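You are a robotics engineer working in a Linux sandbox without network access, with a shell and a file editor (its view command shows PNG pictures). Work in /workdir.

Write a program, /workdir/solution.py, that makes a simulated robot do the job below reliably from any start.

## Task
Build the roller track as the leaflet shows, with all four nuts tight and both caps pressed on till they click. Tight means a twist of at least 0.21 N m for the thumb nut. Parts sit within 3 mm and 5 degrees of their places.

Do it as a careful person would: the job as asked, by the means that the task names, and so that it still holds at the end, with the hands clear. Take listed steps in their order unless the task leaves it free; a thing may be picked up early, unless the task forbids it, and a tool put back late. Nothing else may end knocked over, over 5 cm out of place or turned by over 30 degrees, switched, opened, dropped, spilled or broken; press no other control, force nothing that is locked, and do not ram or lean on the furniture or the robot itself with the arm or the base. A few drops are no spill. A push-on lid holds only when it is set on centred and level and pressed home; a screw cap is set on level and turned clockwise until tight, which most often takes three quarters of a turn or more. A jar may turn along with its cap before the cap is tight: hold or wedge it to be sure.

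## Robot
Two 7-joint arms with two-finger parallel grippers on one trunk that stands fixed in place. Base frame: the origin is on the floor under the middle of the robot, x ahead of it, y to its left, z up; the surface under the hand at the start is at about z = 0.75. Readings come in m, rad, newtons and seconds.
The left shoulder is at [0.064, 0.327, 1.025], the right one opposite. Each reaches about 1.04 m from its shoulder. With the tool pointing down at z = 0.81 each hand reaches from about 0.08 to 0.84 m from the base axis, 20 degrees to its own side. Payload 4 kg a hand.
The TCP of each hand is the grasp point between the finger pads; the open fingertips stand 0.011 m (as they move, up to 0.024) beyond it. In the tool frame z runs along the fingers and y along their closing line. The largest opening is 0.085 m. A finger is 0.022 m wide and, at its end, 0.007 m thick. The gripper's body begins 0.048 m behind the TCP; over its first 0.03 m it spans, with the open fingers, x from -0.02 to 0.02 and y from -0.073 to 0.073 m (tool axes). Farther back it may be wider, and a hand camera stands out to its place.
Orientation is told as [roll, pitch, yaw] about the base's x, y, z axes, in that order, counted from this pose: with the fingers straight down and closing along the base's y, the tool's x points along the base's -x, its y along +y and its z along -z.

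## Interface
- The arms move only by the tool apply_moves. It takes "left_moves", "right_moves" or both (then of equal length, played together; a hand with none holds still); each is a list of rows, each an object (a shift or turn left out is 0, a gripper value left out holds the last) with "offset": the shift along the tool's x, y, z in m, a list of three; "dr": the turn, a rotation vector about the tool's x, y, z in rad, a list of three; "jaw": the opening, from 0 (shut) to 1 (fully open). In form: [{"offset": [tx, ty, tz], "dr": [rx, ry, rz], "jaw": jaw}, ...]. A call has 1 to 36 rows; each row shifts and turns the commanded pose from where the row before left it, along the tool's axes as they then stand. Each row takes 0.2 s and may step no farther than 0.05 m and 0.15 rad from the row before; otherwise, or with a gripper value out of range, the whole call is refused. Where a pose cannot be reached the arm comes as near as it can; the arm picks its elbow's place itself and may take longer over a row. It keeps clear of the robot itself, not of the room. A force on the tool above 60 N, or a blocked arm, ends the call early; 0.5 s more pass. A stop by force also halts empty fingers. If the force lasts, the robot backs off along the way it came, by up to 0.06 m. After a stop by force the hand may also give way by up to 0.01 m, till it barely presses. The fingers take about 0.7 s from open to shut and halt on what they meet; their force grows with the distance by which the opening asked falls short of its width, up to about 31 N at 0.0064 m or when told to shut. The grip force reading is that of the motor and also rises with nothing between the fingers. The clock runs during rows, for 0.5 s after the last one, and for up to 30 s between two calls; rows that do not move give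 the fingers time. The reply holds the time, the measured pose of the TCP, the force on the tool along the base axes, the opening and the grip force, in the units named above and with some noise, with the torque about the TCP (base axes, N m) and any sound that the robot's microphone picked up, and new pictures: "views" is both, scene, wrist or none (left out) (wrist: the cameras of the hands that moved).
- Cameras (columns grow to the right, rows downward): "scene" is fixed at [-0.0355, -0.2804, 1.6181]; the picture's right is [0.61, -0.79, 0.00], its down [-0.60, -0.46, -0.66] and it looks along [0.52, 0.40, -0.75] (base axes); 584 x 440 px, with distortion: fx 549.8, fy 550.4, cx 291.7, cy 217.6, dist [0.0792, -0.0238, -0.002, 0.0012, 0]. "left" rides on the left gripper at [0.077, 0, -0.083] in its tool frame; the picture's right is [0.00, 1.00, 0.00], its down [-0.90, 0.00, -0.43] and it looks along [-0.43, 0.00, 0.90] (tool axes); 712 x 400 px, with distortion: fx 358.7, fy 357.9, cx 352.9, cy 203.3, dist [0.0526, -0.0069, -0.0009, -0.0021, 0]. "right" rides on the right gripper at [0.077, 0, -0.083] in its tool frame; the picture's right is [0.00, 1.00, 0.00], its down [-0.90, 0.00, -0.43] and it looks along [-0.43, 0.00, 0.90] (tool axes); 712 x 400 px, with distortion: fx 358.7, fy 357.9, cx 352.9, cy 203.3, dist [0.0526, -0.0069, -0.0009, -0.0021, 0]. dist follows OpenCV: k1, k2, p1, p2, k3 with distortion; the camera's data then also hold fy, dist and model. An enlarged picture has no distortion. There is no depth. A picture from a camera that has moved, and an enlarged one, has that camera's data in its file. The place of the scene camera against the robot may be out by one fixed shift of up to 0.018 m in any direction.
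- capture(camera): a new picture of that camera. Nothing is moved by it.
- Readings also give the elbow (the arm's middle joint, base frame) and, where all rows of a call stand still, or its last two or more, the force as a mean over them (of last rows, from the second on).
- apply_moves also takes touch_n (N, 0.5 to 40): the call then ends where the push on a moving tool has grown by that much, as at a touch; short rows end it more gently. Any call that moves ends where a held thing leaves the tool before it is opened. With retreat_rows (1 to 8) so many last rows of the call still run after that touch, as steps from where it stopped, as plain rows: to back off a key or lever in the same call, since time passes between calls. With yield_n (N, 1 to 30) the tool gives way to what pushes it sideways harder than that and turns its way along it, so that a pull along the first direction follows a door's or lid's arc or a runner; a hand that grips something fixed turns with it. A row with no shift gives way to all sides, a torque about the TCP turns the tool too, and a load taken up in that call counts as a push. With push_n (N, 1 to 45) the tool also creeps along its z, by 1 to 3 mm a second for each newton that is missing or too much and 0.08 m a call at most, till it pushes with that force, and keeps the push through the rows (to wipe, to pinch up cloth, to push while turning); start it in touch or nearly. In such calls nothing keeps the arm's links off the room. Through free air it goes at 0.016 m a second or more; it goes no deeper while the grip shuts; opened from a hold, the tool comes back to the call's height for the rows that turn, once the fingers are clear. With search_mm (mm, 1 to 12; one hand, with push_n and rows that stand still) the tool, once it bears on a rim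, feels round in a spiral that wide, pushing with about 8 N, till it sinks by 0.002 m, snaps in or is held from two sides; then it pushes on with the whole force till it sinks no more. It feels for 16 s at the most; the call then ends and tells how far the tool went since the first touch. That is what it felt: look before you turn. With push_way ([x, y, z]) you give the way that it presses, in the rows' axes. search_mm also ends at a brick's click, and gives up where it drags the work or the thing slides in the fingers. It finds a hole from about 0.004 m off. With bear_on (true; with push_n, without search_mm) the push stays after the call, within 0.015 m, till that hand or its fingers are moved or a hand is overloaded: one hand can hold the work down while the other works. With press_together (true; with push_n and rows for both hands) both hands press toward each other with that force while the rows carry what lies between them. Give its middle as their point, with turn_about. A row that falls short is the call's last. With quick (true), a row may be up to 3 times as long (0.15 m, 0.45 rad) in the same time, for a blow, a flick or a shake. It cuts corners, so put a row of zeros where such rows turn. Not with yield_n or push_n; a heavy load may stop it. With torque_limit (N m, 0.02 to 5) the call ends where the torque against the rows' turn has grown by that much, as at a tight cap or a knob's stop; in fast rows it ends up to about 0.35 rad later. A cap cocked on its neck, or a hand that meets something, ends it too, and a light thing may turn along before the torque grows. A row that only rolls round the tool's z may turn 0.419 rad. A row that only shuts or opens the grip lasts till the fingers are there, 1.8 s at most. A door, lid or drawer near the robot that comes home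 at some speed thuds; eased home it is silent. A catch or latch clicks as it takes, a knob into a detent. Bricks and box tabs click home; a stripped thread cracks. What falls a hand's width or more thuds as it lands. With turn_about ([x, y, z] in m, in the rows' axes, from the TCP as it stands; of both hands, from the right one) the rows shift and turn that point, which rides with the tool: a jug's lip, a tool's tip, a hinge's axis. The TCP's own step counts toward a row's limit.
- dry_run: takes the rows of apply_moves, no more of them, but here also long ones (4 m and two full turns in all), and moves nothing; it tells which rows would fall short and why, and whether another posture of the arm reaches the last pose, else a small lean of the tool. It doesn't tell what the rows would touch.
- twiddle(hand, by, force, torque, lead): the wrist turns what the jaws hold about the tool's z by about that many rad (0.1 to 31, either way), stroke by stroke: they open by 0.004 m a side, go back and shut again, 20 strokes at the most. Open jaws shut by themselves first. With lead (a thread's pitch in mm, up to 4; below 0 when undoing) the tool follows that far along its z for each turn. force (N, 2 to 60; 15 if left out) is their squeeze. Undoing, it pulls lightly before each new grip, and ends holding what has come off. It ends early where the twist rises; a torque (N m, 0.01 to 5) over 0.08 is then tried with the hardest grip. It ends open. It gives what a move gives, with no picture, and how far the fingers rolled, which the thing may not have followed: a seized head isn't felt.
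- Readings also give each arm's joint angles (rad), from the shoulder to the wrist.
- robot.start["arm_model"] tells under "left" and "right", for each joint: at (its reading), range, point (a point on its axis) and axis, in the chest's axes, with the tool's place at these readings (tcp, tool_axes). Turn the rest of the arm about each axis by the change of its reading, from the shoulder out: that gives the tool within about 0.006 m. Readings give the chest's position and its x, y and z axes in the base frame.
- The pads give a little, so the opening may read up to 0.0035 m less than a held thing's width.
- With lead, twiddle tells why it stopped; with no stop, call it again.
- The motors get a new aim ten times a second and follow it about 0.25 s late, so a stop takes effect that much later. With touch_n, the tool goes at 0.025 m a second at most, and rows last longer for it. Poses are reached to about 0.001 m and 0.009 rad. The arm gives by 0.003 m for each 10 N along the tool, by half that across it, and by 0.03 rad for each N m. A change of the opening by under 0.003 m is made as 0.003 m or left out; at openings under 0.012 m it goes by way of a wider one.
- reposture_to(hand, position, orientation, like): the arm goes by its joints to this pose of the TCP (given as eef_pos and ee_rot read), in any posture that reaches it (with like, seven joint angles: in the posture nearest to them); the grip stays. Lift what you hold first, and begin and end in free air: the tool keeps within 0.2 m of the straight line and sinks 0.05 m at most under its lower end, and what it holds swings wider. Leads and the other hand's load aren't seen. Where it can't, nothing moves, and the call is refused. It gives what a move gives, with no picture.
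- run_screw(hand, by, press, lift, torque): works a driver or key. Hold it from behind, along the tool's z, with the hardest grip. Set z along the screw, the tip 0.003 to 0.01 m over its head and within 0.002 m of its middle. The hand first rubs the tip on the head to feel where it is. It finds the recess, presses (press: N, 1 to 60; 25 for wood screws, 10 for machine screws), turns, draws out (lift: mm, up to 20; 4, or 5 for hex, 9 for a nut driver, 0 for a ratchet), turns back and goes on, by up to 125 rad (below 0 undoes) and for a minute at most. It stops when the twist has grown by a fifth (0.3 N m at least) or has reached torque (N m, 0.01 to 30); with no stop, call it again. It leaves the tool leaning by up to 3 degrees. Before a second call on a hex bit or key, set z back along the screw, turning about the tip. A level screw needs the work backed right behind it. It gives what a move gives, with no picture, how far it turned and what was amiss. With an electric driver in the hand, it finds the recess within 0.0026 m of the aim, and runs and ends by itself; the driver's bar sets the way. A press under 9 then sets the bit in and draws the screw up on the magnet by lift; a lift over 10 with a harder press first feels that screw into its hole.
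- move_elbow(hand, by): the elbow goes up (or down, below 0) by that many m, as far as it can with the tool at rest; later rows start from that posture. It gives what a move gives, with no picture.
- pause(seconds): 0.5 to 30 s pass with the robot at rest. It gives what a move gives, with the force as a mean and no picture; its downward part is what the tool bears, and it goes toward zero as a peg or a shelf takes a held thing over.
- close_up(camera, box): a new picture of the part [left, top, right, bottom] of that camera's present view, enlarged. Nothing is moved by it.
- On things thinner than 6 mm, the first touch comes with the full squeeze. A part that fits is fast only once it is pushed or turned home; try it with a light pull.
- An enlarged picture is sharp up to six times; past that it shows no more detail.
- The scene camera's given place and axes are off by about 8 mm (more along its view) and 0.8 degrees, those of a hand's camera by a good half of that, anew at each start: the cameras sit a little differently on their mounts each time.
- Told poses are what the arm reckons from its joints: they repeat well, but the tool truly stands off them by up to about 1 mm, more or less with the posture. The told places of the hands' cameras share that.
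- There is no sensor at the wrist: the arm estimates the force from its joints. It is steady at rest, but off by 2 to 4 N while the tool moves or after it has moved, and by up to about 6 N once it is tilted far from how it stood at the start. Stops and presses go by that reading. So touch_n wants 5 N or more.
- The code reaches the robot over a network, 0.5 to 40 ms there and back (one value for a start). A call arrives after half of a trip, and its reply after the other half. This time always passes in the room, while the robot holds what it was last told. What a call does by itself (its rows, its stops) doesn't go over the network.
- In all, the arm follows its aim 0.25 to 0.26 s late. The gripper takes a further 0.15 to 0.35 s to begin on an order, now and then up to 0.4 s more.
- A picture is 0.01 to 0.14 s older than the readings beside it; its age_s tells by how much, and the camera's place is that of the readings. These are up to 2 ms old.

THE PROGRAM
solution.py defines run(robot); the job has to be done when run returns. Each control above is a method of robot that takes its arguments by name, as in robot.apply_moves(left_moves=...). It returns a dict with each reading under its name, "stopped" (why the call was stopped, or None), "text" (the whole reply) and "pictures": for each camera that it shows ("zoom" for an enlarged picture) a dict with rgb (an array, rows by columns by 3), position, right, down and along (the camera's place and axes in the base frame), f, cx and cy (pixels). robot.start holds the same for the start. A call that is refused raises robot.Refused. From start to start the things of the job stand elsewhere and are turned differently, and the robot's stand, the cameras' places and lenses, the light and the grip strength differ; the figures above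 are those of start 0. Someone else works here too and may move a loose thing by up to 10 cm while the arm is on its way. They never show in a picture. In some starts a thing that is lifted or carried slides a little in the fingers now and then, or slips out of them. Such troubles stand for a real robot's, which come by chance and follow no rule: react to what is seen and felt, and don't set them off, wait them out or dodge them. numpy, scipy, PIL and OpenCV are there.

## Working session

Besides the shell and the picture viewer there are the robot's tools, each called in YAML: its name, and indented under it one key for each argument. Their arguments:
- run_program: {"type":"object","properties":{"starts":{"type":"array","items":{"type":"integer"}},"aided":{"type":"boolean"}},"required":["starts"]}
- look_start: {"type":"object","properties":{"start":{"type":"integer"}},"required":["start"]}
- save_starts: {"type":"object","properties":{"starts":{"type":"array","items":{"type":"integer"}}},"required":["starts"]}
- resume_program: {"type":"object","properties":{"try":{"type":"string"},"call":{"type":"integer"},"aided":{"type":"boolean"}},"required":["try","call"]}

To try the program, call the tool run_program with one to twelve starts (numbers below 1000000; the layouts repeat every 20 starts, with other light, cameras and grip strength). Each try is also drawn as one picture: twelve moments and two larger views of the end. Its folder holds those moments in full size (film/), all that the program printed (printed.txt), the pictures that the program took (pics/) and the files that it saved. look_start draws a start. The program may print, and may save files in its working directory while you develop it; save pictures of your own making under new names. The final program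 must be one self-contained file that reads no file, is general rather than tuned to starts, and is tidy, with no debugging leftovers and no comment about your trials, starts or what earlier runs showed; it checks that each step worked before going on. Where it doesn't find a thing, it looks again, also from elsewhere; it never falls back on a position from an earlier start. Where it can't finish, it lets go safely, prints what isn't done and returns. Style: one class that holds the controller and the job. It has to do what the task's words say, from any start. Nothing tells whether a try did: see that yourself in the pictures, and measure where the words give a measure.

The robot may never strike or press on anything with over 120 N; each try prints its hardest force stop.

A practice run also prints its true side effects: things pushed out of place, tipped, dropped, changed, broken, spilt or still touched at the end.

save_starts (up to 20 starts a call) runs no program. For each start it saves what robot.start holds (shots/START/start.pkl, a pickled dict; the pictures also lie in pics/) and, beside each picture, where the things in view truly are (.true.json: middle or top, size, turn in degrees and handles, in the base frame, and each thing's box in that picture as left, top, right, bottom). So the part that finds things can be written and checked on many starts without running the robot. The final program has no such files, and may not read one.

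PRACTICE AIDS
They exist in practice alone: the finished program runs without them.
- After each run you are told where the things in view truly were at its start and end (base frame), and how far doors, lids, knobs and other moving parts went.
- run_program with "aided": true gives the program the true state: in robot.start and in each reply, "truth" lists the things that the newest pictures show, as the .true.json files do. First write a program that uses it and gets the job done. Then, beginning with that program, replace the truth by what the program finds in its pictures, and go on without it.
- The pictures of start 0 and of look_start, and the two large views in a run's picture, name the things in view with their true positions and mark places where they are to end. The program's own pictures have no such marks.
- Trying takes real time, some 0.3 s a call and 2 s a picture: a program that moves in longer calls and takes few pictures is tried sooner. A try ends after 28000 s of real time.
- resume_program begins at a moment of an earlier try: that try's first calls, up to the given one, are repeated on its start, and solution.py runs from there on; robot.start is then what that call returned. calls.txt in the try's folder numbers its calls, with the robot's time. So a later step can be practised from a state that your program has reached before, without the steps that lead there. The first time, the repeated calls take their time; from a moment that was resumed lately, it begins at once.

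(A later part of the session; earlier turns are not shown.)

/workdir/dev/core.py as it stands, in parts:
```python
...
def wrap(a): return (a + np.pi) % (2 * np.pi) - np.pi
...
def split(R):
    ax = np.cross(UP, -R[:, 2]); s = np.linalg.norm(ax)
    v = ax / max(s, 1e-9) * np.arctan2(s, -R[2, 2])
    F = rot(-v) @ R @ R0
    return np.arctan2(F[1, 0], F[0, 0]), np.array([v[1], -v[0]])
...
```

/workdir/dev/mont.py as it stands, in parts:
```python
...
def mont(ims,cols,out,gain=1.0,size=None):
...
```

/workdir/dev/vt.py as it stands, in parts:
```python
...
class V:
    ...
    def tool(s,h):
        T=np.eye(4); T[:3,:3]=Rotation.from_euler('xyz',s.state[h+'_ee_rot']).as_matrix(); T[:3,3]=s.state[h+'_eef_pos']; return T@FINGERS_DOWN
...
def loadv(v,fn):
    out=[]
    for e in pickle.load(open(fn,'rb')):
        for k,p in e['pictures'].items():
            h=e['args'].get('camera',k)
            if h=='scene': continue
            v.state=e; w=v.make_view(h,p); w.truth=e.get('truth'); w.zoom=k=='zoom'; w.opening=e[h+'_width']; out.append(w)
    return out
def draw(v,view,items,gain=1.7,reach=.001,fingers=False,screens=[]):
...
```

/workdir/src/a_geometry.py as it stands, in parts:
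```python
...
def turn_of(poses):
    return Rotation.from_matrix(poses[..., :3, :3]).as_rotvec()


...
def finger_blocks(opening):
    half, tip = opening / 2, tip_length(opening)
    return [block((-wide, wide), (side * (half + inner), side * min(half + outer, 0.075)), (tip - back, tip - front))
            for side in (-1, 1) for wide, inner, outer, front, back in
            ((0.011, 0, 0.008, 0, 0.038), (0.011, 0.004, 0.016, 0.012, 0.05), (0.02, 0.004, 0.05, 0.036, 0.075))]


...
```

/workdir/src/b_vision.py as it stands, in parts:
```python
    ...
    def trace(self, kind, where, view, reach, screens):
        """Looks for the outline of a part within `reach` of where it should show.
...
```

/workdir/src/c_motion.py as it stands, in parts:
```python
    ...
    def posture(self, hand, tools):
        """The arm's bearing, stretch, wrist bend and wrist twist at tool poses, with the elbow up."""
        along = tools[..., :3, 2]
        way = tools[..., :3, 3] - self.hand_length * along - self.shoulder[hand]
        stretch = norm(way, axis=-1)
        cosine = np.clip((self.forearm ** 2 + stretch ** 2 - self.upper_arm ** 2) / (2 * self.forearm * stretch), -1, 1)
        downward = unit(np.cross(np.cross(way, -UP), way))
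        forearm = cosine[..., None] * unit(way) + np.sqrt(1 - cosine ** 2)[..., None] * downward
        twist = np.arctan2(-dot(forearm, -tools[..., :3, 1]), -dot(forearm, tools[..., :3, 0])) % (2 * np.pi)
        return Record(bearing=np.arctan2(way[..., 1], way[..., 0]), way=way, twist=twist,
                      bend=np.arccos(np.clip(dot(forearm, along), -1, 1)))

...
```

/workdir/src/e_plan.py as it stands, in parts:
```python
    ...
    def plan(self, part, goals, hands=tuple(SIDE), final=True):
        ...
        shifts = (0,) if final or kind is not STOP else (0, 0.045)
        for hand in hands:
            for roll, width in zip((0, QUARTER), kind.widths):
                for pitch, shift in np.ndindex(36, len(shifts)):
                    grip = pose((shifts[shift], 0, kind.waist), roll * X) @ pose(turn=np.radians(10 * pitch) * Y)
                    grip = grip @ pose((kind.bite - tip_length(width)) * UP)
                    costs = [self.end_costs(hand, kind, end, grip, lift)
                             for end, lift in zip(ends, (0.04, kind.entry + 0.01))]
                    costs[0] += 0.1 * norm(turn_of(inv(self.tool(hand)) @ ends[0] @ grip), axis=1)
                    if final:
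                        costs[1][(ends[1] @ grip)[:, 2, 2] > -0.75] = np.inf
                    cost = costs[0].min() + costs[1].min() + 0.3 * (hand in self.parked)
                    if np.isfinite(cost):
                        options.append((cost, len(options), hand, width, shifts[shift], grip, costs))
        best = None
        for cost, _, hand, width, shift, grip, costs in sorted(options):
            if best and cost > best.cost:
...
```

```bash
        finally: s.p('confirm', 'sup %.2f' % s.lastfit.support, np.round((s.lastfit.pose - s.frame.pose @ seat)[:3, 3] * 1e3, 1), s.desc(part.kind, s.lastfit.pose)); s.dump()
    def dump(s):
        pickle.dump({k: v for k, v in s.__dict__.items() if k in KEEP}, open(f'state{s.n}.pkl', 'wb')) if False else None
def run(robot):
    d = Dev(robot)
    try: d.run()
    except Exception: print(traceback.format_exc()[-700:]); d.p(traceback.format_exc())
    finally: pickle.dump(d.log, open('log.pkl', 'wb')); print('sim', d.state['time'], 'real', round(time.time() - d.t0), 'calls', d.n)
EOF
cat > build.sh <<'EOF'
#!/bin/bash
# usage: build.sh [extra dev files]  -> solution.py
cd /workdir; cat src/a_geometry.py src/b0_head.py src/b_vision.py src/c_motion.py src/d_world.py src/e_plan.py src/f_job.py "$@" > solution.py; python3 -c "import ast;ast.parse(open('solution.py').read())"; wc -l solution.py
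EOF
chmod +x build.sh; ./build.sh dev/wrap.py
cat > /tmp/t4.py <<'EOF'
import sys,pickle,json,time; sys.path.insert(0,'/workdir'); import os; os.chdir('/tmp')
from solution import *
for s in (3,0,4):
    st=pickle.load(open(f'/workdir/shots/{s}/start.pkl','rb')); d=Dev(Record(start=st)); d.f=sys.stdout
    print(d.shoulder,d.upper_arm,d.forearm,d.hand_length)
    for h in SIDE:
        a=d.posture(h,d.tool(h)); print(h,a.bend,SIDE[h]*(np.pi-a.twist),st[h+'_joint angles'][5:])
    th=json.load(open(f'/workdir/shots/{s}/pics/000_scene.true.json'))['things']; K={'steel roller':ROLLER,'guide rail':RAIL,'thumb nut':NUT,'end stop':STOP,'peg cap':CAP}
    d.surface=.758; d.parked=set(SIDE)
    for t in th:
        if t['name']=='track frame': d.move_frame(pose((*t['centre'][:2],.758))); d.back_edge=t['centre'][0]+.11
        else:
            k=K[t['name']]; yaw=np.radians(t['yaw']+(90 if k in(ROLLER,STOP) else 0)); d.parts.append(Record(kind=k,seat=None,pose=pose(t['centre'],yaw*UP)@pose(turn=turn_of(k.rests[0]))))
    for k in LEAFLET_ORDER:
        for seat,p in zip(k.seats,sorted([p for p in d.parts if p.kind is k],key=lambda p:p.pose[0,3])):
            d.plan(p,[d.frame.pose@seat]); p.seat=seat; p.pose=d.frame.pose@seat
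EOF
python3 /tmp/t4.py 2>&1 | cut -c1-220 | sed 's/array//g'
```

```text
1043 solution.py
{'left': ([0.059 , 0.3353, 1.0248]), 'right': ([ 0.0589, -0.3353,  1.0248])} 0.42075047237050134 0.31446772489398656 0.30950003231017603
left 1.399943445647755 -2.7867447372652965 [1.407, 2.66]
right 1.2849240713303485 -2.841271119772228 [1.335, 2.541]
#0 t0 plan roller {} 0.0s ('left', 0.72, 'pick', ([-90.,  -0.,  -0.]), 'place', ([-180.,  -15.,    0.]), 'grip', ([ 0. ,  0. , 12.6]))
#0 t0 plan roller {} 0.0s ('left', 0.52, 'pick', ([-90.,  -0.,  -0.]), 'place', ([-180.,   -0.,    0.]), 'grip', ([ 0. ,  0. , 12.6]))
#0 t0 plan roller {} 0.0s ('left', 0.51, 'pick', ([-90.,  -0.,  -0.]), 'place', ([-180.,   -0.,    0.]), 'grip', ([ 0. , -0. , 12.6]))
#0 t0 plan roller {} 0.0s ('left', 0.51, 'pick', ([-90.,  -0.,  -0.]), 'place', ([-180.,   -0.,    0.]), 'grip', ([ 0. ,  0. , 12.6]))
#0 t0 plan roller {} 0.0s ('left', 0.51, 'pick', ([-90.,  -0.,  -0.]), 'place', ([-180.,   -0.,    0.]), 'grip', ([ 0. , -0. , 12.6]))
#0 t0 plan roller {} 0.0s ('left', 0.87, 'pick', ([-90.,  -0.,  -0.]), 'place', ([-180.,   -0.,   -0.]), 'grip', ([ 0. ,  0. , 12.6]))
#0 t0 plan guide rail {} 0.0s ('right', 0.51, 'pick', ([-90.,  -0.,  -0.]), 'place', ([-90.,  -0.,   0.]), 'grip', ([ 0. , -0. , 19.4]))
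#0 t0 plan guide rail {} 0.1s None
#0 t0 plan thumb nut {} 0.0s ('left', 0.41, 'pick', ([27.,  0., -0.]), 'place', ([150.,   0.,   0.]), 'grip', ([ 0. ,  0. , 19.4]))
#0 t0 plan thumb nut {} 0.0s ('right', 1.32, 'pick', ([-70.,   9.,   3.]), 'place', ([-135.,    7.,   -7.]), 'grip', ([-0.5,  0. , 19.4]))
#0 t0 plan thumb nut {} 0.0s ('right', 0.68, 'pick', ([-71.,   9.,   3.]), 'place', ([-135.,    7.,   -7.]), 'grip', ([-0.5,  0. , 19.4]))
#0 t0 plan thumb nut {} 0.0s ('right', 3.19, 'pick', ([110., -28., -10.]), 'place', ([-150.,   15.,  -26.]), 'grip', ([-6.1, -0. , 27. ]))
#0 t0 plan end stop {} 0.1s ('right', 1.38, 'pick', ([-180.,   -0.,  -10.]), 'place', ([-180.,   -0.,  -10.]), 'grip', ([-0. ,  0. , 17.9]))
#0 t0 plan cap {} 0.0s ('right', 0.47, 'pick', ([-64.,  -0.,  -0.]), 'place', ([-150.,   -0.,    0.]), 'grip', ([-0.,  0., 20.]))
#0 t0 plan cap {} 0.1s ('right', 1.99, 'pick', ([142.,  -6.,  -8.]), 'place', ([-135.,    7.,   -7.]), 'grip', ([-1.2, -0. , 26.8]))
{'left': ([0.0646, 0.327 , 1.0249]), 'right': ([ 0.0615, -0.3351,  1.0249])} 0.4208078896598779 0.3144070768923626 0.30950027463638863
left 1.2274590776091596 3.087244791492375 [1.463, 2.525]
right 1.5067433945980642 -2.5855697456454134 [1.515, 2.471]
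#0 t0 plan roller {} 0.1s ('left', 0.93, 'pick', ([-90., -10.,  -0.]), 'place', ([179., -15.,  10.]), 'grip', ([ 0. ,  0. , 12.6]))
#0 t0 plan roller {} 0.0s ('left', 0.74, 'pick', ([-90., -10.,  -0.]), 'place', ([-180.,   -0.,   10.]), 'grip', ([ 0. ,  0. , 12.6]))
#0 t0 plan roller {} 0.0s ('left', 0.51, 'pick', ([-90.,  -0.,  -0.]), 'place', ([-180.,   -0.,    0.]), 'grip', ([ 0. , -0. , 12.6]))
#0 t0 plan roller {} 0.0s ('left', 0.51, 'pick', ([-90.,  -0.,  -0.]), 'place', ([-180.,   -0.,    0.]), 'grip', ([ 0. , -0. , 12.6]))
#0 t0 plan roller {} 0.0s ('left', 0.51, 'pick', ([-90.,  -0.,  -0.]), 'place', ([-180.,   -0.,    0.]), 'grip', ([ 0. , -0. , 12.6]))
#0 t0 plan roller {} 0.0s ('left', 0.86, 'pick', ([-90.,  -0.,  -0.]), 'place', ([-180.,   -0.,    0.]), 'grip', ([ 0. , -0. , 12.6]))
#0 t0 plan guide rail {} 0.0s ('right', 0.49, 'pick', ([-90.,  -0.,  -0.]), 'place', ([-90.,  -0.,   0.]), 'grip', ([ 0. , -0. , 19.4]))
#0 t0 plan guide rail {} 0.1s None
#0 t0 plan thumb nut {} 0.0s ('left', 0.39, 'pick', ([19.,  0., -0.]), 'place', ([135.,   0.,   0.]), 'grip', ([ 0. , -0. , 19.4]))
#0 t0 plan thumb nut {} 0.1s ('right', 1.05, 'pick', ([-72.,  -0.,  -0.]), 'place', ([-30.,  -0.,  -0.]), 'grip', ([ 0. , -0. , 23.9]))
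#0 t0 plan thumb nut {} 0.0s ('right', 0.62, 'pick', ([-46.,  -0.,  -0.]), 'place', ([-120.,   -0.,    0.]), 'grip', ([-0. , -0. , 19.4]))
#0 t0 plan thumb nut {} 0.0s ('right', 2.25, 'pick', ([-135.,   14.,  -14.]), 'place', ([-150.,   10.,  -17.]), 'grip', ([-2.3,  0. , 22.9]))
#0 t0 plan end stop {} 0.1s ('left', 0.64, 'pick', ([169.,   0.,   0.]), 'place', ([-180.,    0.,    0.]), 'grip', ([ 0. , -0. , 17.9]))
#0 t0 plan cap {} 0.0s ('right', 0.47, 'pick', ([-66.,  -0.,  -0.]), 'place', ([-150.,   -0.,    0.]), 'grip', ([-0.,  0., 20.]))
#0 t0 plan cap {} 0.1s ('right', 1.59, 'pick', ([-40.,  -0.,  -0.]), 'place', ([-120.,   -0.,    0.]), 'grip', ([ 0., -0., 25.]))
{'left': ([0.0598, 0.3353, 1.0249]), 'right': ([ 0.057 , -0.3346,  1.0249])} 0.4208279220774211 0.31440866718333327 0.30950008077543373
left 1.3701429118549366 -2.6622834785068026 [1.396, 2.433]
right 1.2595216600656558 -2.957614756740251 [1.398, 2.445]
#0 t0 plan roller {} 0.0s ('right', 0.89, 'pick', ([-90.,  10.,  -0.]), 'place', ([-179.,  -15.,  -10.]), 'grip', ([-0. ,  0. , 12.6]))
#0 t0 plan roller {} 0.0s ('right', 1.15, 'pick', ([-90.,  -0., -15.]), 'place', ([-180.,   -0.,   -0.]), 'grip', ([ 0. ,  0. , 14.5]))
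#0 t0 plan roller {} 0.0s ('left', 0.91, 'pick', ([ 90., -10.,  -0.]), 'place', ([-179.,  -15.,  -10.]), 'grip', ([-0. ,  0. , 12.6]))
#0 t0 plan roller {} 0.0s ('left', 0.87, 'pick', ([ 90., -10.,   0.]), 'place', ([-180.,   -0.,  -10.]), 'grip', ([-0. , -0. , 12.6]))
#0 t0 plan roller {} 0.0s ('left', 0.7, 'pick', ([ 90., -10.,   0.]), 'place', ([-180.,   -0.,  -10.]), 'grip', ([ 0. , -0. , 12.6]))
#0 t0 plan roller {} 0.0s ('left', 1.39, 'pick', ([ 90.,   0., -15.]), 'place', ([-180.,  -15.,    0.]), 'grip', ([ 0. , -0. , 14.5]))
#0 t0 plan guide rail {} 0.0s ('right', 0.52, 'pick', ([-90.,  -0.,  -0.]), 'place', ([-90.,  -0.,   0.]), 'grip', ([ 0. , -0. , 19.4]))
#0 t0 plan guide rail {} 0.0s None
#0 t0 plan thumb nut {} 0.0s ('right', 0.49, 'pick', ([82.,  0., -0.]), 'place', ([-165.,   -0.,    0.]), 'grip', ([-0. , -0. , 19.4]))
#0 t0 plan thumb nut {} 0.0s ('right', 1.54, 'pick', ([142., -12., -16.]), 'place', ([-150.,   10.,  -17.]), 'grip', ([-1. ,  0. , 19.3]))
#0 t0 plan thumb nut {} 0.0s ('right', 1.5, 'pick', ([168.,  -2., -10.]), 'place', ([-150.,    5.,   -9.]), 'grip', ([-0.5,  0. , 19.4]))
#0 t0 plan thumb nut {} 0.0s None
#0 t0 plan end stop {} 0.1s ('right', 0.55, 'pick', ([-124.,   -0.,    0.]), 'place', ([-180.,    0.,    0.]), 'grip', ([-0. , -0. , 17.9]))
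#0 t0 plan cap {} 0.0s ('right', 0.48, 'pick', ([73.,  0., -0.]), 'place', ([-165.,   -0.,    0.]), 'grip', ([ 0.,  0., 20.]))
#0 t0 plan cap {} 0.0s ('right', 0.71, 'pick', ([ 82., -10.,   1.]), 'place', ([-135.,    7.,   -7.]), 'grip', ([ 0., -0., 20.]))
```

```bash
cd /workdir && sed -i 's/np.arctan2(-dot(forearm, -tools\[..., :3, 1\])/np.arctan2(-dot(forearm, tools[..., :3, 1])/' src/c_motion.py && ./build.sh dev/wrap.py && python3 /tmp/t4.py 2>&1 | cut -c1-220 | sed 's/array//g' | grep -v "^{" | head -36
```

```text
1043 solution.py
left 1.399943445647755 2.786744737265296 [1.407, 2.66]
right 1.2849240713303485 2.8412711197722285 [1.335, 2.541]
#0 t0 plan roller {} 0.0s ('left', 0.72, 'pick', ([-90.,  -0.,  -0.]), 'place', ([-180.,  -15.,    0.]), 'grip', ([ 0. ,  0. , 12.6]))
#0 t0 plan roller {} 0.0s ('left', 0.52, 'pick', ([-90.,  -0.,  -0.]), 'place', ([-180.,   -0.,    0.]), 'grip', ([ 0. ,  0. , 12.6]))
#0 t0 plan roller {} 0.0s ('left', 0.51, 'pick', ([-90.,  -0.,  -0.]), 'place', ([-180.,   -0.,    0.]), 'grip', ([ 0. , -0. , 12.6]))
#0 t0 plan roller {} 0.0s ('left', 0.51, 'pick', ([-90.,  -0.,  -0.]), 'place', ([-180.,   -0.,    0.]), 'grip', ([ 0. ,  0. , 12.6]))
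#0 t0 plan roller {} 0.0s ('left', 0.51, 'pick', ([-90.,  -0.,  -0.]), 'place', ([-180.,   -0.,    0.]), 'grip', ([ 0. , -0. , 12.6]))
#0 t0 plan roller {} 0.0s ('left', 0.87, 'pick', ([-90.,  -0.,  -0.]), 'place', ([-180.,   -0.,   -0.]), 'grip', ([ 0. ,  0. , 12.6]))
#0 t0 plan guide rail {} 0.0s ('right', 0.51, 'pick', ([-90.,  -0.,  -0.]), 'place', ([-90.,  -0.,   0.]), 'grip', ([ 0. , -0. , 19.4]))
#0 t0 plan guide rail {} 0.1s None
#0 t0 plan thumb nut {} 0.0s ('left', 0.41, 'pick', ([27.,  0., -0.]), 'place', ([150.,   0.,   0.]), 'grip', ([ 0. ,  0. , 19.4]))
#0 t0 plan thumb nut {} 0.0s ('right', 1.32, 'pick', ([-70.,   9.,   3.]), 'place', ([-135.,    7.,   -7.]), 'grip', ([-0.5,  0. , 19.4]))
#0 t0 plan thumb nut {} 0.0s ('right', 0.68, 'pick', ([-71.,   9.,   3.]), 'place', ([-135.,    7.,   -7.]), 'grip', ([-0.5,  0. , 19.4]))
#0 t0 plan thumb nut {} 0.0s ('right', 3.19, 'pick', ([110., -28., -10.]), 'place', ([-150.,   15.,  -26.]), 'grip', ([-6.1, -0. , 27. ]))
#0 t0 plan end stop {} 0.1s ('right', 1.38, 'pick', ([-180.,   -0.,  -10.]), 'place', ([-180.,   -0.,  -10.]), 'grip', ([-0. ,  0. , 17.9]))
#0 t0 plan cap {} 0.0s ('right', 0.47, 'pick', ([-64.,  -0.,  -0.]), 'place', ([-150.,   -0.,    0.]), 'grip', ([-0.,  0., 20.]))
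#0 t0 plan cap {} 0.1s ('right', 1.99, 'pick', ([142.,  -6.,  -8.]), 'place', ([-135.,    7.,   -7.]), 'grip', ([-1.2, -0. , 26.8]))
left 1.2274590776091596 -3.087244791492375 [1.463, 2.525]
right 1.5067433945980642 2.5855697456454134 [1.515, 2.471]
#0 t0 plan roller {} 0.1s ('left', 0.93, 'pick', ([-90., -10.,  -0.]), 'place', ([179., -15.,  10.]), 'grip', ([ 0. ,  0. , 12.6]))
#0 t0 plan roller {} 0.0s ('left', 0.74, 'pick', ([-90., -10.,  -0.]), 'place', ([-180.,   -0.,   10.]), 'grip', ([ 0. ,  0. , 12.6]))
#0 t0 plan roller {} 0.0s ('left', 0.51, 'pick', ([-90.,  -0.,  -0.]), 'place', ([-180.,   -0.,    0.]), 'grip', ([ 0. , -0. , 12.6]))
#0 t0 plan roller {} 0.0s ('left', 0.51, 'pick', ([-90.,  -0.,  -0.]), 'place', ([-180.,   -0.,    0.]), 'grip', ([ 0. , -0. , 12.6]))
#0 t0 plan roller {} 0.0s ('left', 0.51, 'pick', ([-90.,  -0.,  -0.]), 'place', ([-180.,   -0.,    0.]), 'grip', ([ 0. , -0. , 12.6]))
#0 t0 plan roller {} 0.0s ('left', 0.86, 'pick', ([-90.,  -0.,  -0.]), 'place', ([-180.,   -0.,    0.]), 'grip', ([ 0. , -0. , 12.6]))
#0 t0 plan guide rail {} 0.0s ('right', 0.49, 'pick', ([-90.,  -0.,  -0.]), 'place', ([-90.,  -0.,   0.]), 'grip', ([ 0. , -0. , 19.4]))
#0 t0 plan guide rail {} 0.1s None
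#0 t0 plan thumb nut {} 0.0s ('left', 0.39, 'pick', ([19.,  0., -0.]), 'place', ([135.,   0.,   0.]), 'grip', ([ 0. , -0. , 19.4]))
#0 t0 plan thumb nut {} 0.1s ('right', 1.05, 'pick', ([-72.,  -0.,  -0.]), 'place', ([-30.,  -0.,  -0.]), 'grip', ([ 0. , -0. , 23.9]))
#0 t0 plan thumb nut {} 0.0s ('right', 0.62, 'pick', ([-46.,  -0.,  -0.]), 'place', ([-120.,   -0.,    0.]), 'grip', ([-0. , -0. , 19.4]))
#0 t0 plan thumb nut {} 0.0s ('right', 2.25, 'pick', ([-135.,   14.,  -14.]), 'place', ([-150.,   10.,  -17.]), 'grip', ([-2.3,  0. , 22.9]))
#0 t0 plan end stop {} 0.1s ('left', 0.64, 'pick', ([169.,   0.,   0.]), 'place', ([-180.,    0.,    0.]), 'grip', ([ 0. , -0. , 17.9]))
#0 t0 plan cap {} 0.0s ('right', 0.47, 'pick', ([-66.,  -0.,  -0.]), 'place', ([-150.,   -0.,    0.]), 'grip', ([-0.,  0., 20.]))
#0 t0 plan cap {} 0.1s ('right', 1.59, 'pick', ([-40.,  -0.,  -0.]), 'place', ([-120.,   -0.,    0.]), 'grip', ([ 0., -0., 25.]))
left 1.3701429118549366 2.6622834785068026 [1.396, 2.433]
right 1.2595216600656558 2.9576147567402513 [1.398, 2.445]
```

```bash
cd /workdir && sed -e 's/for s in (3,0,4)/for s in (0,)/' /tmp/t4.py > /tmp/t5.py && sed -i 's/            d.plan(p,\[d.frame.pose@seat\])/            if k is RAIL:\n                H=d.relief(p); H=H,cv2.dilate(H,np.ones((5,5))); T=tool_pose(p.pose[:3,3]+.0194*UP,1.57); F=filling(finger_blocks(.03),.004); print(p.pose[:3,3],d.needed_lift(T,F,H)); t=placed(T,F); e=H[0][d.cells(t)]-t[:,2]; print(t[e.argmax()],e.max())\n            d.plan(p,[d.frame.pose@seat])/' /tmp/t5.py && python3 /tmp/t5.py | grep -B2 rail
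```

```text
[0.318 0.13  0.765] 0
[0.341  0.141  0.7611] -0.0031149946696554798
#0 t0 plan guide rail {} 0.0s ('right', 0.49, 'pick', array([-90.,  -0.,  -0.]), 'place', array([-90.,  -0.,   0.]), 'grip', array([ 0. , -0. , 19.4]))
[0.37  0.13  0.765] 0.01638496575286047
[0.435  0.1499 0.7971] 0.014884965752860468
#0 t0 plan guide rail {} 0.1s None
```

```bash
cd /workdir && python3 - <<'EOF'
s=open('src/a_geometry.py').read()
s=s.replace("""            ((0.011, 0, 0.008, 0, 0.038), (0.011, 0.004, 0.016, 0.012, 0.05), (0.02, 0.004, 0.05, 0.036, 0.075))]""","""            ((0.011, 0, 0.008, 0, 0.038), (0.011, 0.004, 0.014, 0.012, 0.05),
             (0.016, 0.004, 0.034, 0.04, 0.06), (0.02, 0.004, 0.046, 0.056, 0.08))]""")
open('src/a_geometry.py','w').write(s)
EOF
cat > /tmp/t3.py <<'EOF'
exec(open('/tmp/t2.py').read().split('def stats')[0])
W2=loadv(v,'/workdir/runs/006_start0/log.pkl')+loadv(v,'/workdir/runs/007_start0/log.pkl')
ws=[W[0]]+[w for w in W2 if w.opening<.02][:1]+[w for w in W2 if .027<w.opening<.029][2:4]
mont([draw(v,w,[],3,fingers=True) for w in ws],2,'/tmp/a.png')
EOF
python3 /tmp/t3.py
```

```text
(no output)
```

View /tmp/a.png

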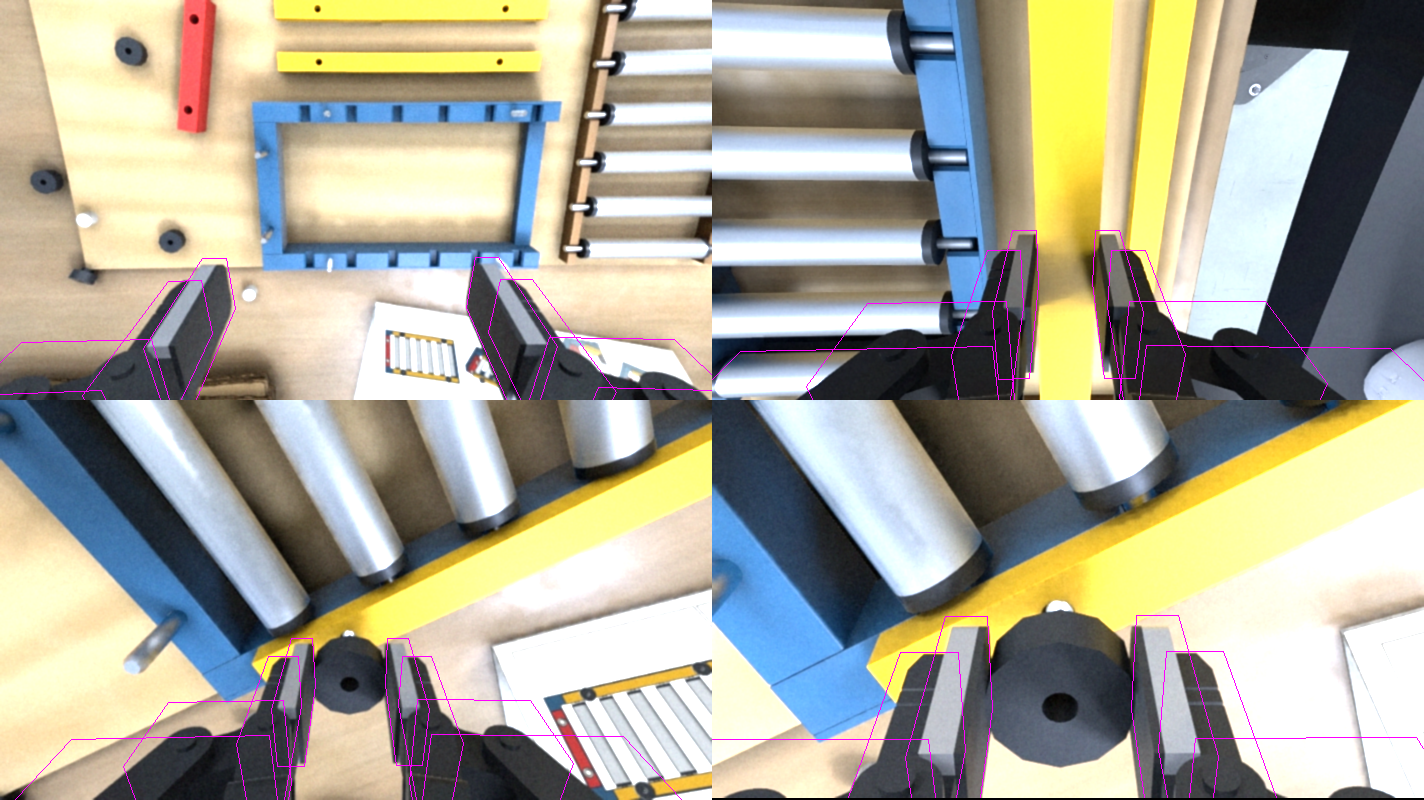

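```bash
cd /workdir && sed -i 's/(0.016, 0.004, 0.034, 0.04, 0.06), (0.02, 0.004, 0.046, 0.056, 0.08))\]/(0.016, 0.004, 0.03, 0.044, 0.064), (0.02, 0.004, 0.042, 0.062, 0.08))]/' src/a_geometry.py && python3 - <<'EOF'
s=open('src/e_plan.py').read()
s=s.replace("costs[0] += 0.1 * norm(turn_of(inv(self.tool(hand)) @ ends[0] @ grip), axis=1)","costs[0] += 0.1 * abs(self.posture(hand, ends[0] @ grip).twist - self.posture(hand, self.tool(hand)).twist)")
open('src/e_plan.py','w').write(s)
EOF
./build.sh dev/wrap.py && python3 /tmp/t5.py | grep rail
```

```text
1044 solution.py
#0 t0 plan guide rail {} 0.0s ('right', 0.54, 'pick', array([-90.,  -0.,  -0.]), 'place', array([-90.,  -0.,   0.]), 'grip', array([ 0. , -0. , 19.4]))
#0 t0 plan guide rail {} 0.1s None
```

run_program:
  starts: [8,10,11,17]
  aided: true

```text
start 8: the program ran to its end; ended at 68 s after 41 calls; force stops 0; side effects: rt roller is still touched; picture: runs/009_start8/film.png
truly, at the start (base frame, m): track frame middle [0.51, 0.025, 0.797], turned -90.0 degrees; steel roller middle [0.32, 0.325, 0.774], turned 0.0 degrees; steel roller middle [0.374, 0.325, 0.774], turned 0.0 degrees; steel roller middle [0.428, 0.325, 0.774], turned 0.0 degrees; steel roller middle [0.482, 0.325, 0.774], turned 0.0 degrees; steel roller middle [0.536, 0.325, 0.774], turned 0.0 degrees; steel roller middle [0.59, 0.325, 0.774], turned 0.0 degrees; guide rail middle [0.37, 0.03, 0.765], turned -90.0 degrees; guide rail middle [0.318, 0.03, 0.765], turned -90.0 degrees; end stop middle [0.38, -0.2, 0.773], turned 60.0 degrees; thumb nut middle [0.549, -0.276, 0.766], turned -57.0 degrees; thumb nut middle [0.495, -0.363, 0.766], turned -166.0 degrees; peg cap middle [0.436, -0.286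, 0.766], turned -19.0 degrees; thumb nut middle [0.635, -0.23, 0.758], turned -106.0 degrees; thumb nut middle [0.325, -0.324, 0.766], turned 51.0 degrees; peg cap middle [0.631, -0.318, 0.758], turned 167.0 degrees
truly, at the end (base frame, m): track frame middle [0.51, 0.025, 0.797], turned -90.0 degrees; steel roller middle [0.321, 0.325, 0.774], turned 0.0 degrees; steel roller middle [0.374, 0.325, 0.774], turned 0.0 degrees; steel roller middle [0.428, 0.325, 0.774], turned 0.0 degrees; steel roller middle [0.482, 0.325, 0.774], turned 0.0 degrees; steel roller middle [0.536, 0.325, 0.774], turned 0.0 degrees; steel roller middle [0.59, 0.325, 0.774], turned 0.0 degrees; guide rail middle [0.37, 0.03, 0.765], turned -90.0 degrees; guide rail middle [0.318, 0.03, 0.765], turned -90.0 degrees; end stop middle [0.38, -0.2, 0.773], turned 60.0 degrees; thumb nut middle [0.549, -0.276, 0.766], turned -57.0 degrees; thumb nut middle [0.495, -0.363, 0.766], turned -166.0 degrees; peg cap middle [0.436, -0.286, 0.766], turned -19.0 degrees; thumb nut middle [0.635, -0.23, 0.758], turned -106.0 degrees; thumb nut middle [0.325, -0.324, 0.766], turned 51.0 degrees; peg cap middle [0.631, -0.318, 0.758], turned 167.0 degrees
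Traceback (most recent call last):
  File "solution.py", line 1042, in run
    try: d.run()
         ~~~~~^^
  File "solution.py", line 977, in run
    self.fit_part(kind, seat)
    ~~~~~~~~~~~~~^^^^^^^^^^^^
  File "solution.py", line 918, in fit_part
    self.pick_up(plan)
    ~~~~~~~~~~~~^^^^^^
  File "solution.py", line 842, in pick_up
    self.parts.remove(plan.part)
    ~~~~~~~~~~~~~~~~~^^^^^^^^^^^
ValueError: The truth value of an array with more than one element is ambiguous. Use a.any() or a.all()

sim 67.8 real 65 calls 41

start 10: the program ran to its end; ended at 88 s after 42 calls; force stops 0; side effects: rt roller is still touched; picture: runs/009_start10/film.png
truly, at the start (base frame, m): track frame middle [0.56, 0.125, 0.797], turned -90.0 degrees; steel roller middle [0.37, 0.425, 0.774], turned 0.0 degrees; steel roller middle [0.424, 0.425, 0.774], turned 0.0 degrees; steel roller middle [0.478, 0.425, 0.774], turned 0.0 degrees; steel roller middle [0.532, 0.425, 0.774], turned 0.0 degrees; steel roller middle [0.586, 0.425, 0.774], turned 0.0 degrees; steel roller middle [0.64, 0.425, 0.774], turned 0.0 degrees; guide rail middle [0.42, 0.13, 0.765], turned -90.0 degrees; guide rail middle [0.368, 0.13, 0.765], turned -90.0 degrees; end stop middle [0.535, -0.098, 0.773], turned -90.0 degrees; thumb nut middle [0.411, -0.125, 0.766], turned 9.0 degrees; thumb nut middle [0.478, -0.228, 0.766], turned 28.0 degrees; peg cap middle [0.517, -0.16, 0.766], turned 104.0 degrees; thumb nut middle [0.556, -0.141, 0.766], turned -73.0 degrees; thumb nut middle [0.469, -0.289, 0.758], turned 45.0 degrees; peg cap middle [0.655, -0.208, 0.766], turned -101.0 degrees
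truly, at the end (base frame, m): track frame middle [0.56, 0.125, 0.797], turned -90.0 degrees; steel roller middle [0.37, 0.425, 0.774], turned 0.0 degrees; steel roller middle [0.424, 0.425, 0.774], turned 0.0 degrees; steel roller middle [0.478, 0.425, 0.774], turned 0.0 degrees; steel roller middle [0.532, 0.425, 0.774], turned 0.0 degrees; steel roller middle [0.586, 0.425, 0.774], turned 0.0 degrees; steel roller middle [0.64, 0.425, 0.774], turned 0.0 degrees; guide rail middle [0.42, 0.13, 0.765], turned -90.0 degrees; guide rail middle [0.368, 0.13, 0.765], turned -90.0 degrees; end stop middle [0.535, -0.098, 0.773], turned -90.0 degrees; thumb nut middle [0.411, -0.125, 0.766], turned 10.0 degrees; thumb nut middle [0.478, -0.228, 0.766], turned 28.0 degrees; peg cap middle [0.517, -0.16, 0.766], turned 104.0 degrees; thumb nut middle [0.556, -0.141, 0.766], turned -73.0 degrees; thumb nut middle [0.469, -0.289, 0.758], turned 45.0 degrees; track board middle [0.505, 0.13, 0.763], turned -90.0 degrees
Traceback (most recent call last):
  File "solution.py", line 1042, in run
    try: d.run()
         ~~~~~^^
  File "solution.py", line 977, in run
    self.fit_part(kind, seat)
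    ~~~~~~~~~~~~~^^^^^^^^^^^^
  File "solution.py", line 918, in fit_part
    self.pick_up(plan)
    ~~~~~~~~~~~~^^^^^^
  File "solution.py", line 842, in pick_up
    self.parts.remove(plan.part)
    ~~~~~~~~~~~~~~~~~^^^^^^^^^^^
ValueError: The truth value of an array with more than one element is ambiguous. Use a.any() or a.all()

sim 87.6 real 77 calls 42

start 11: the program ran to its end; ended at 74 s after 41 calls; force stops 0; side effects: rt roller is still touched; picture: runs/009_start11/film.png
truly, at the start (base frame, m): track frame middle [0.51, -0.075, 0.797], turned -90.0 degrees; steel roller middle [0.32, 0.225, 0.774], turned 0.0 degrees; steel roller middle [0.374, 0.225, 0.774], turned 0.0 degrees; steel roller middle [0.428, 0.225, 0.774], turned 0.0 degrees; steel roller middle [0.482, 0.225, 0.774], turned 0.0 degrees; steel roller middle [0.536, 0.225, 0.774], turned 0.0 degrees; steel roller middle [0.59, 0.225, 0.774], turned 0.0 degrees; guide rail middle [0.37, -0.07, 0.765], turned -90.0 degrees; guide rail middle [0.318, -0.07, 0.765], turned -90.0 degrees; end stop middle [0.471, -0.313, 0.773], turned -99.0 degrees; thumb nut middle [0.321, -0.304, 0.766], turned 45.0 degrees; thumb nut middle [0.441, -0.469, 0.766], turned 101.0 degrees; peg cap middle [0.509, -0.373, 0.766], turned -142.0 degrees; thumb nut middle [0.379, -0.25, 0.766], turned -46.0 degrees; thumb nut middle [0.63, -0.486, 0.758], turned -145.0 degrees; peg cap middle [0.358, -0.417, 0.766], turned 149.0 degrees
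truly, at the end (base frame, m): track frame middle [0.51, -0.075, 0.797], turned -90.0 degrees; steel roller middle [0.32, 0.225, 0.774], turned 0.0 degrees; steel roller middle [0.374, 0.225, 0.774], turned 0.0 degrees; steel roller middle [0.428, 0.225, 0.774], turned 0.0 degrees; steel roller middle [0.482, 0.225, 0.774], turned 0.0 degrees; steel roller middle [0.536, 0.225, 0.774], turned 0.0 degrees; steel roller middle [0.59, 0.225, 0.774], turned 0.0 degrees; guide rail middle [0.37, -0.07, 0.765], turned -90.0 degrees; guide rail middle [0.318, -0.07, 0.765], turned -90.0 degrees; end stop middle [0.471, -0.313, 0.773], turned -99.0 degrees; thumb nut middle [0.321, -0.304, 0.766], turned 45.0 degrees; peg cap middle [0.509, -0.373, 0.766], turned -142.0 degrees; thumb nut middle [0.379, -0.25, 0.766], turned -46.0 degrees; thumb nut middle [0.63, -0.486, 0.758], turned -145.0 degrees; peg cap middle [0.358, -0.417, 0.766], turned 149.0 degrees; track board middle [0.455, -0.07, 0.763], turned -90.0 degrees
Traceback (most recent call last):
  File "solution.py", line 1042, in run
    try: d.run()
         ~~~~~^^
  File "solution.py", line 977, in run
    self.fit_part(kind, seat)
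    ~~~~~~~~~~~~~^^^^^^^^^^^^
  File "solution.py", line 918, in fit_part
    self.pick_up(plan)
    ~~~~~~~~~~~~^^^^^^
  File "solution.py", line 842, in pick_up
    self.parts.remove(plan.part)
    ~~~~~~~~~~~~~~~~~^^^^^^^^^^^
ValueError: The truth value of an array with more than one element is ambiguous. Use a.any() or a.all()

sim 73.8 real 67 calls 41

start 17: the program ran to its end; ended at 51 s after 36 calls; force stops 0; side effects: none; picture: runs/009_start17/film.png
truly, at the start (base frame, m): track frame middle [0.56, 0.025, 0.797], turned -90.0 degrees; steel roller middle [0.37, 0.325, 0.774], turned 0.0 degrees; steel roller middle [0.424, 0.325, 0.774], turned 0.0 degrees; steel roller middle [0.478, 0.325, 0.774], turned 0.0 degrees; steel roller middle [0.532, 0.325, 0.774], turned 0.0 degrees; steel roller middle [0.586, 0.325, 0.774], turned 0.0 degrees; steel roller middle [0.64, 0.325, 0.774], turned 0.0 degrees; guide rail middle [0.42, 0.03, 0.765], turned -90.0 degrees; guide rail middle [0.368, 0.03, 0.765], turned -90.0 degrees; end stop middle [0.396, -0.208, 0.773], turned -97.0 degrees; thumb nut middle [0.689, -0.137, 0.758], turned -38.0 degrees; thumb nut middle [0.686, -0.378, 0.758], turned 65.0 degrees; peg cap middle [0.539, -0.214, 0.766], turned 111.0 degrees; thumb nut middle [0.708, -0.21, 0.758], turned -29.0 degrees; thumb nut middle [0.372, -0.357, 0.766], turned -4.0 degrees; peg cap middle [0.489, -0.322, 0.766], turned 93.0 degrees
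truly, at the end (base frame, m): track frame middle [0.56, 0.025, 0.797], turned -90.0 degrees; steel roller middle [0.37, 0.325, 0.774], turned 0.0 degrees; steel roller middle [0.424, 0.325, 0.774], turned 0.0 degrees; steel roller middle [0.478, 0.325, 0.774], turned 0.0 degrees; steel roller middle [0.532, 0.325, 0.774], turned 0.0 degrees; steel roller middle [0.586, 0.325, 0.774], turned 0.0 degrees; steel roller middle [0.64, 0.325, 0.774], turned 0.0 degrees; guide rail middle [0.42, 0.03, 0.765], turned -90.0 degrees; guide rail middle [0.368, 0.03, 0.765], turned -90.0 degrees; end stop middle [0.396, -0.208, 0.773], turned -97.0 degrees; thumb nut middle [0.689, -0.137, 0.758], turned -38.0 degrees; thumb nut middle [0.686, -0.378, 0.758], turned 65.0 degrees; peg cap middle [0.539, -0.214, 0.766], turned 111.0 degrees; thumb nut middle [0.708, -0.21, 0.758], turned -29.0 degrees; thumb nut middle [0.372, -0.357, 0.766], turned -4.0 degrees; peg cap middle [0.489, -0.322, 0.766], turned 93.0 degrees
Traceback (most recent call last):
  File "solution.py", line 1042, in run
    try: d.run()
         ~~~~~^^
  File "solution.py", line 977, in run
    self.fit_part(kind, seat)
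    ~~~~~~~~~~~~~^^^^^^^^^^^^
  File "solution.py", line 917, in fit_part
    plan = self.approach(part, seat)
  File "solution.py", line 812, in approach
    plan = plan or self.plan_turnover(part)
                   ~~~~~~~~~~~~~~~~~~^^^^^^
  File "solution.py", line 803, in plan_turnover
    raise RuntimeError(f'there is no way to grip the {part.kind.name} as it lies')
RuntimeError: there is no way to grip the roller as it lies

sim 51.5 real 51 calls 36
```

```bash
cd /workdir; ls -la --time-style=full-iso runs/009*/log.pkl | awk '{print $7,$9}'; grep -v "^#[0-9]* t[0-9]*     " runs/009_start8/trace.txt | grep "^#" | cut -c1-170 | sed 's/array//g'; grep -h "calib\|survey" runs/009_start1[017]/trace.txt | cut -c1-200; grep roller runs/009_start17/trace.txt | grep "^#" | cut -c1-150 | head -12;  grep "repos" runs/009_start1[01]/trace.txt | cut -d' ' -f2,8,22- | cut -c1-150
```

```text
22:10:31.225365910 runs/009_start10/log.pkl
22:10:23.213365617 runs/009_start11/log.pkl
22:10:07.301365035 runs/009_start17/log.pkl
22:10:20.825365530 runs/009_start8/log.pkl
#18 t27 calib left [ 4.5 -1.  -1.9] [ 3.7 -8.7 10.2] sup 0.90 frame [0.5094 0.0242 0.7573] z[-0.  0.  1.] x[ 1.    -0.002] err [-0.6 -0.8 -0.2] true yaw -90.0 tilt 0
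#35 t55 calib right [ 4.1 -1.5  5.9] [-3.3 -0.5  4.6] sup 0.92 frame [0.5104 0.0243 0.757 ] z[0. 0. 1.] x[ 1.    -0.001] err [ 0.4 -0.7 -0.5] true yaw -90.0 tilt 0
#35 t55 identify sup 0.68 last 0.69 roller [0.5937 0.328  0.7496] z[ 0.01  1.   -0.03] x[-0.    -0.025] err [  3.7   3.  -24.4] true yaw 0.0 tilt 90
#35 t55 identify sup 0.79 last 0.80 roller [0.5365 0.3269 0.7727] z[-0.01  1.    0.02] x[-0.     0.021] err [ 0.5  1.9 -1.3] true yaw 0.0 tilt 90
#35 t55 identify sup 0.76 last 0.75 roller [0.4822 0.3262 0.7735] z[-0.    1.    0.02] x[-0.     0.021] err [ 0.2  1.2 -0.5] true yaw 0.0 tilt 90
#35 t55 identify sup 0.83 last 0.74 roller [0.4278 0.3253 0.7742] z[0. 1. 0.] x[0. 0.] err [-0.2  0.3  0.2] true yaw 0.0 tilt 90
#35 t55 identify sup 0.77 last 0.63 roller [0.3199 0.33   0.7732] z[ 0.    1.   -0.03] x[-0.    -0.029] err [-0.1  5.  -0.8] true yaw 0.0 tilt 90
#35 t55 identify sup 0.88 last 0.86 roller [0.3739 0.3243 0.7746] z[0. 1. 0.] x[0. 0.] err [-0.1 -0.7  0.6] true yaw 0.0 tilt 90
#35 t55 identify sup 0.86 last 0.82 guide rail [0.3704 0.0297 0.764 ] z[-0.11 -0.    0.99] x[0.001 1.   ] err [ 0.4 -0.3 -1. ] true yaw -90.0 tilt 0
#35 t55 identify sup 0.92 last 0.89 guide rail [0.3175 0.0296 0.7633] z[-0.   -0.01  1.  ] x[0.005 1.   ] err [-0.5 -0.4 -1.7] true yaw -90.0 tilt 0
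#35 t55 identify sup 0.95 last 0.90 thumb nut [ 0.4949 -0.3633  0.765 ] z[0. 0. 1.] x[1. 0.] err [-54.1 -87.3  -1. ] true yaw -57.0 tilt 0
#35 t55 identify sup 0.86 last 0.80 thumb nut [ 0.6353 -0.2304  0.7563] z[0. 0. 1.] x[1. 0.] err [ 0.3 -0.4 -1.7] true yaw -106.0 tilt 0
#35 t55 identify sup 0.95 last 0.91 thumb nut [ 0.3252 -0.3241  0.7652] z[0. 0. 1.] x[1. 0.] err [ 0.2 -0.1 -0.8] true yaw 51.0 tilt 0
#35 t55 identify sup 0.94 last 0.90 thumb nut [ 0.5493 -0.2765  0.764 ] z[0. 0. 1.] x[1. 0.] err [ 0.3 -0.5 -2. ] true yaw -57.0 tilt 0
#35 t55 identify sup 0.96 last 0.92 end stop [ 0.38   -0.2005  0.7718] z[0. 0. 1.] x[-0.861  0.509] err [-0.  -0.5 -1.2] true yaw 60.0 tilt 0
#35 t55 identify sup 0.70 last 0.74 cap [0.5552 0.5151 0.7635] z[-0.33 -0.83  0.44] x[-0.163 -0.408] err [119.2 801.1  -2.5] true yaw -19.0 tilt 0
#35 t55 identify sup 0.72 last 0.71 cap [0.615  0.5237 0.7626] z[ 0.76 -0.51  0.41] x[ 0.339 -0.228] err [179.  809.7  -3.4] true yaw -19.0 tilt 0
#35 t55 survey frame [0.5098 0.0245 0.7568] z[ 0. -0.  1.] x[1.    0.001] err [-0.2 -0.5 -0.7] true yaw -90.0 tilt 0 [('roller', 6), ('guide rail', 2), ('thumb nut', 4), 
#35 t55 plan roller {} 0.0s ('right', 0.52, 'pick', ([-90.,   8.,  -0.]), 'place', ([-179.,  -15.,  -10.]), 'grip', ([-0. ,  0. , 12.6]))
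#38 t63 identify sup 0.74 last 0.85 roller [0.3211 0.3293 0.7753] z[ 0.    1.   -0.03] x[-0.    -0.028] err [1.1 4.3 1.3] true yaw 0.0 tilt 90
#38 t63 plan roller {} 0.0s ('right', 0.4, 'pick', ([-90.,   8.,  -0.]), 'place', ([-179.,  -15.,  -10.]), 'grip', ([-0. ,  0. , 12.6]))
#41 t68 Traceback (most recent call last):
#18 t39 calib left [ 1.6 -2.2 -3.1] [ 8.   4.5 -5. ] sup 0.90 frame [0.5598 0.1262 0.7577] z[-0.  0.  1.] x[1.    0.002] err [-0.2  1.2  0.2] true yaw -90.0 tilt 0
#35 t68 calib right [ 1.5 -2.8 16.4] [ 7.3 -4.8  9.8] sup 0.91 frame [0.5599 0.1246 0.7572] z[0. 0. 1.] x[ 1.    -0.004] err [-0.1 -0.4 -0.3] true yaw -90.0 tilt 0
#35 t68 survey frame [0.5596 0.1262 0.7578] z[0. 0. 1.] x[1.    0.001] err [-0.4  1.2  0.3] true yaw -90.0 tilt 0 [('roller', 6), ('guide rail', 2), ('thumb nut', 4), ('end stop', 1), ('cap', 2)]
#18 t35 calib left [ 2.1 -1.7 -2.3] [0.5 3.1 3.1] sup 0.91 frame [ 0.5093 -0.0748  0.7576] z[0. 0. 1.] x[1.    0.001] err [-0.7  0.2  0.1] true yaw -90.0 tilt 0
#35 t61 calib right [-2.5  5.6 -7.8] [-4.2  2.7 -3.9] sup 0.93 frame [ 0.5099 -0.0753  0.7571] z[ 0. -0.  1.] x[ 1.    -0.001] err [-0.1 -0.3 -0.4] true yaw -90.0 tilt 0
#35 t61 survey frame [ 0.5097 -0.075   0.7573] z[0. 0. 1.] x[1.    0.001] err [-0.3  0.  -0.2] true yaw -90.0 tilt 0 [('roller', 6), ('guide rail', 2), ('thumb nut', 4), ('end stop', 1), ('cap', 2)]
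#18 t24 calib left [-1.5 -5.2 -3.9] [ 3.3 -8.2 -3.1] sup 0.85 frame [0.5585 0.0233 0.7556] z[0. 0. 1.] x[1.    0.002] err [-1.5 -1.7 -1.9] true yaw -90.0 tilt 0
#36 t52 calib right [  2.4   2.7 -11.2] [-7.3 -0.7  1.2] sup 0.68 frame [0.5602 0.0272 0.7574] z[0. 0. 1.] x[-1.     0.002] err [ 0.2  2.2 -0.1] true yaw -90.0 tilt 0
#36 t52 survey frame [0.5587 0.0232 0.7555] z[-0.  0.  1.] x[1.    0.003] err [-1.3 -1.8 -2. ] true yaw -90.0 tilt 0 [('roller', 6), ('guide rail', 2), ('thumb nut', 4), ('end stop', 1), ('cap', 2)]
#36 t52 identify sup 0.63 last 0.58 roller [0.4753 0.3254 0.7683] z[0.01 1.   0.03] x[0.    0.031] err [-2.7  0.4 -5.7] true yaw 0.0 tilt 90
#36 t52 identify sup 0.59 last 0.45 roller [0.3674 0.3291 0.7653] z[0.01 1.   0.  ] x[0. 0.] err [-2.6  4.1 -8.7] true yaw 0.0 tilt 90
#36 t52 identify sup 0.64 last 0.48 roller [0.4218 0.3223 0.7709] z[-0.  1.  0.] x[-0.  0.] err [-2.2 -2.7 -3.1] true yaw 0.0 tilt 90
#36 t52 identify sup 0.66 last 0.69 roller [0.5853 0.329  0.7603] z[ 0.    1.   -0.02] x[-0.    -0.019] err [ -0.7   4.  -13.7] true yaw 0.0 tilt 90
#36 t52 identify sup 0.66 last 0.74 roller [0.6419 0.331  0.7566] z[ 0.    1.   -0.03] x[-0.    -0.031] err [  1.9   6.  -17.4] true yaw 0.0 tilt 90
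#36 t52 identify sup 0.65 last 0.56 roller [0.5301 0.3246 0.7687] z[-0.    1.    0.02] x[-0.     0.018] err [-1.9 -0.4 -5.3] true yaw 0.0 tilt 90
#36 t52 survey frame [0.5587 0.0232 0.7555] z[-0.  0.  1.] x[1.    0.003] err [-1.3 -1.8 -2. ] true yaw -90.0 tilt 0 [('roller', 6), ('guide rail', 2)
#36 t52 plan roller {} 0.1s None
#36 t52 plan roller {'final': False} 0.2s None
#36 t52 plan roller {'final': False} 0.2s None
#36 t52 plan roller {'final': False} 0.2s None
t14 l 0.5] Mz -0.09 w 0.0852 q [-0.9  0.2 -0.6  1.7  0.1  1.3  1.9] 
t18 r    0.   -1.57] F [0.3, 2.6, 2.1] Mz -0.17 w 0.0852 q [-0.9  0.2 -0.6  1.7  0.1  1.3  1.9] 
t48 l -0.03 w 0.0852 q [-0.9  0.2 -0.6  1.7  0.1  1.3  1.9] 
t81 r 0.   -1.57] F [-1.5, 1.6, 1.1] Mz -0.2 w 0.0852 q [-0.9  0.2 -0.6  1.7  0.1  1.3  1.9] 
t4 l [0.5, -1.0, -0.9] Mz -0.01 w 0.0851 q [-0.9  0.2 -0.6  1.7  0.1  1.3  1.9] 
t18 r F [1.0, -0.3, -0.4] Mz -0.17 w 0.0851 q [-0.9  0.2 -0.6  1.7  0.1  1.3  1.9] 
t44 l [0.8, -2.5, 0.4] Mz -0.02 w 0.0851 q [-0.9  0.2 -0.6  1.7  0.1  1.3  1.9] 
```

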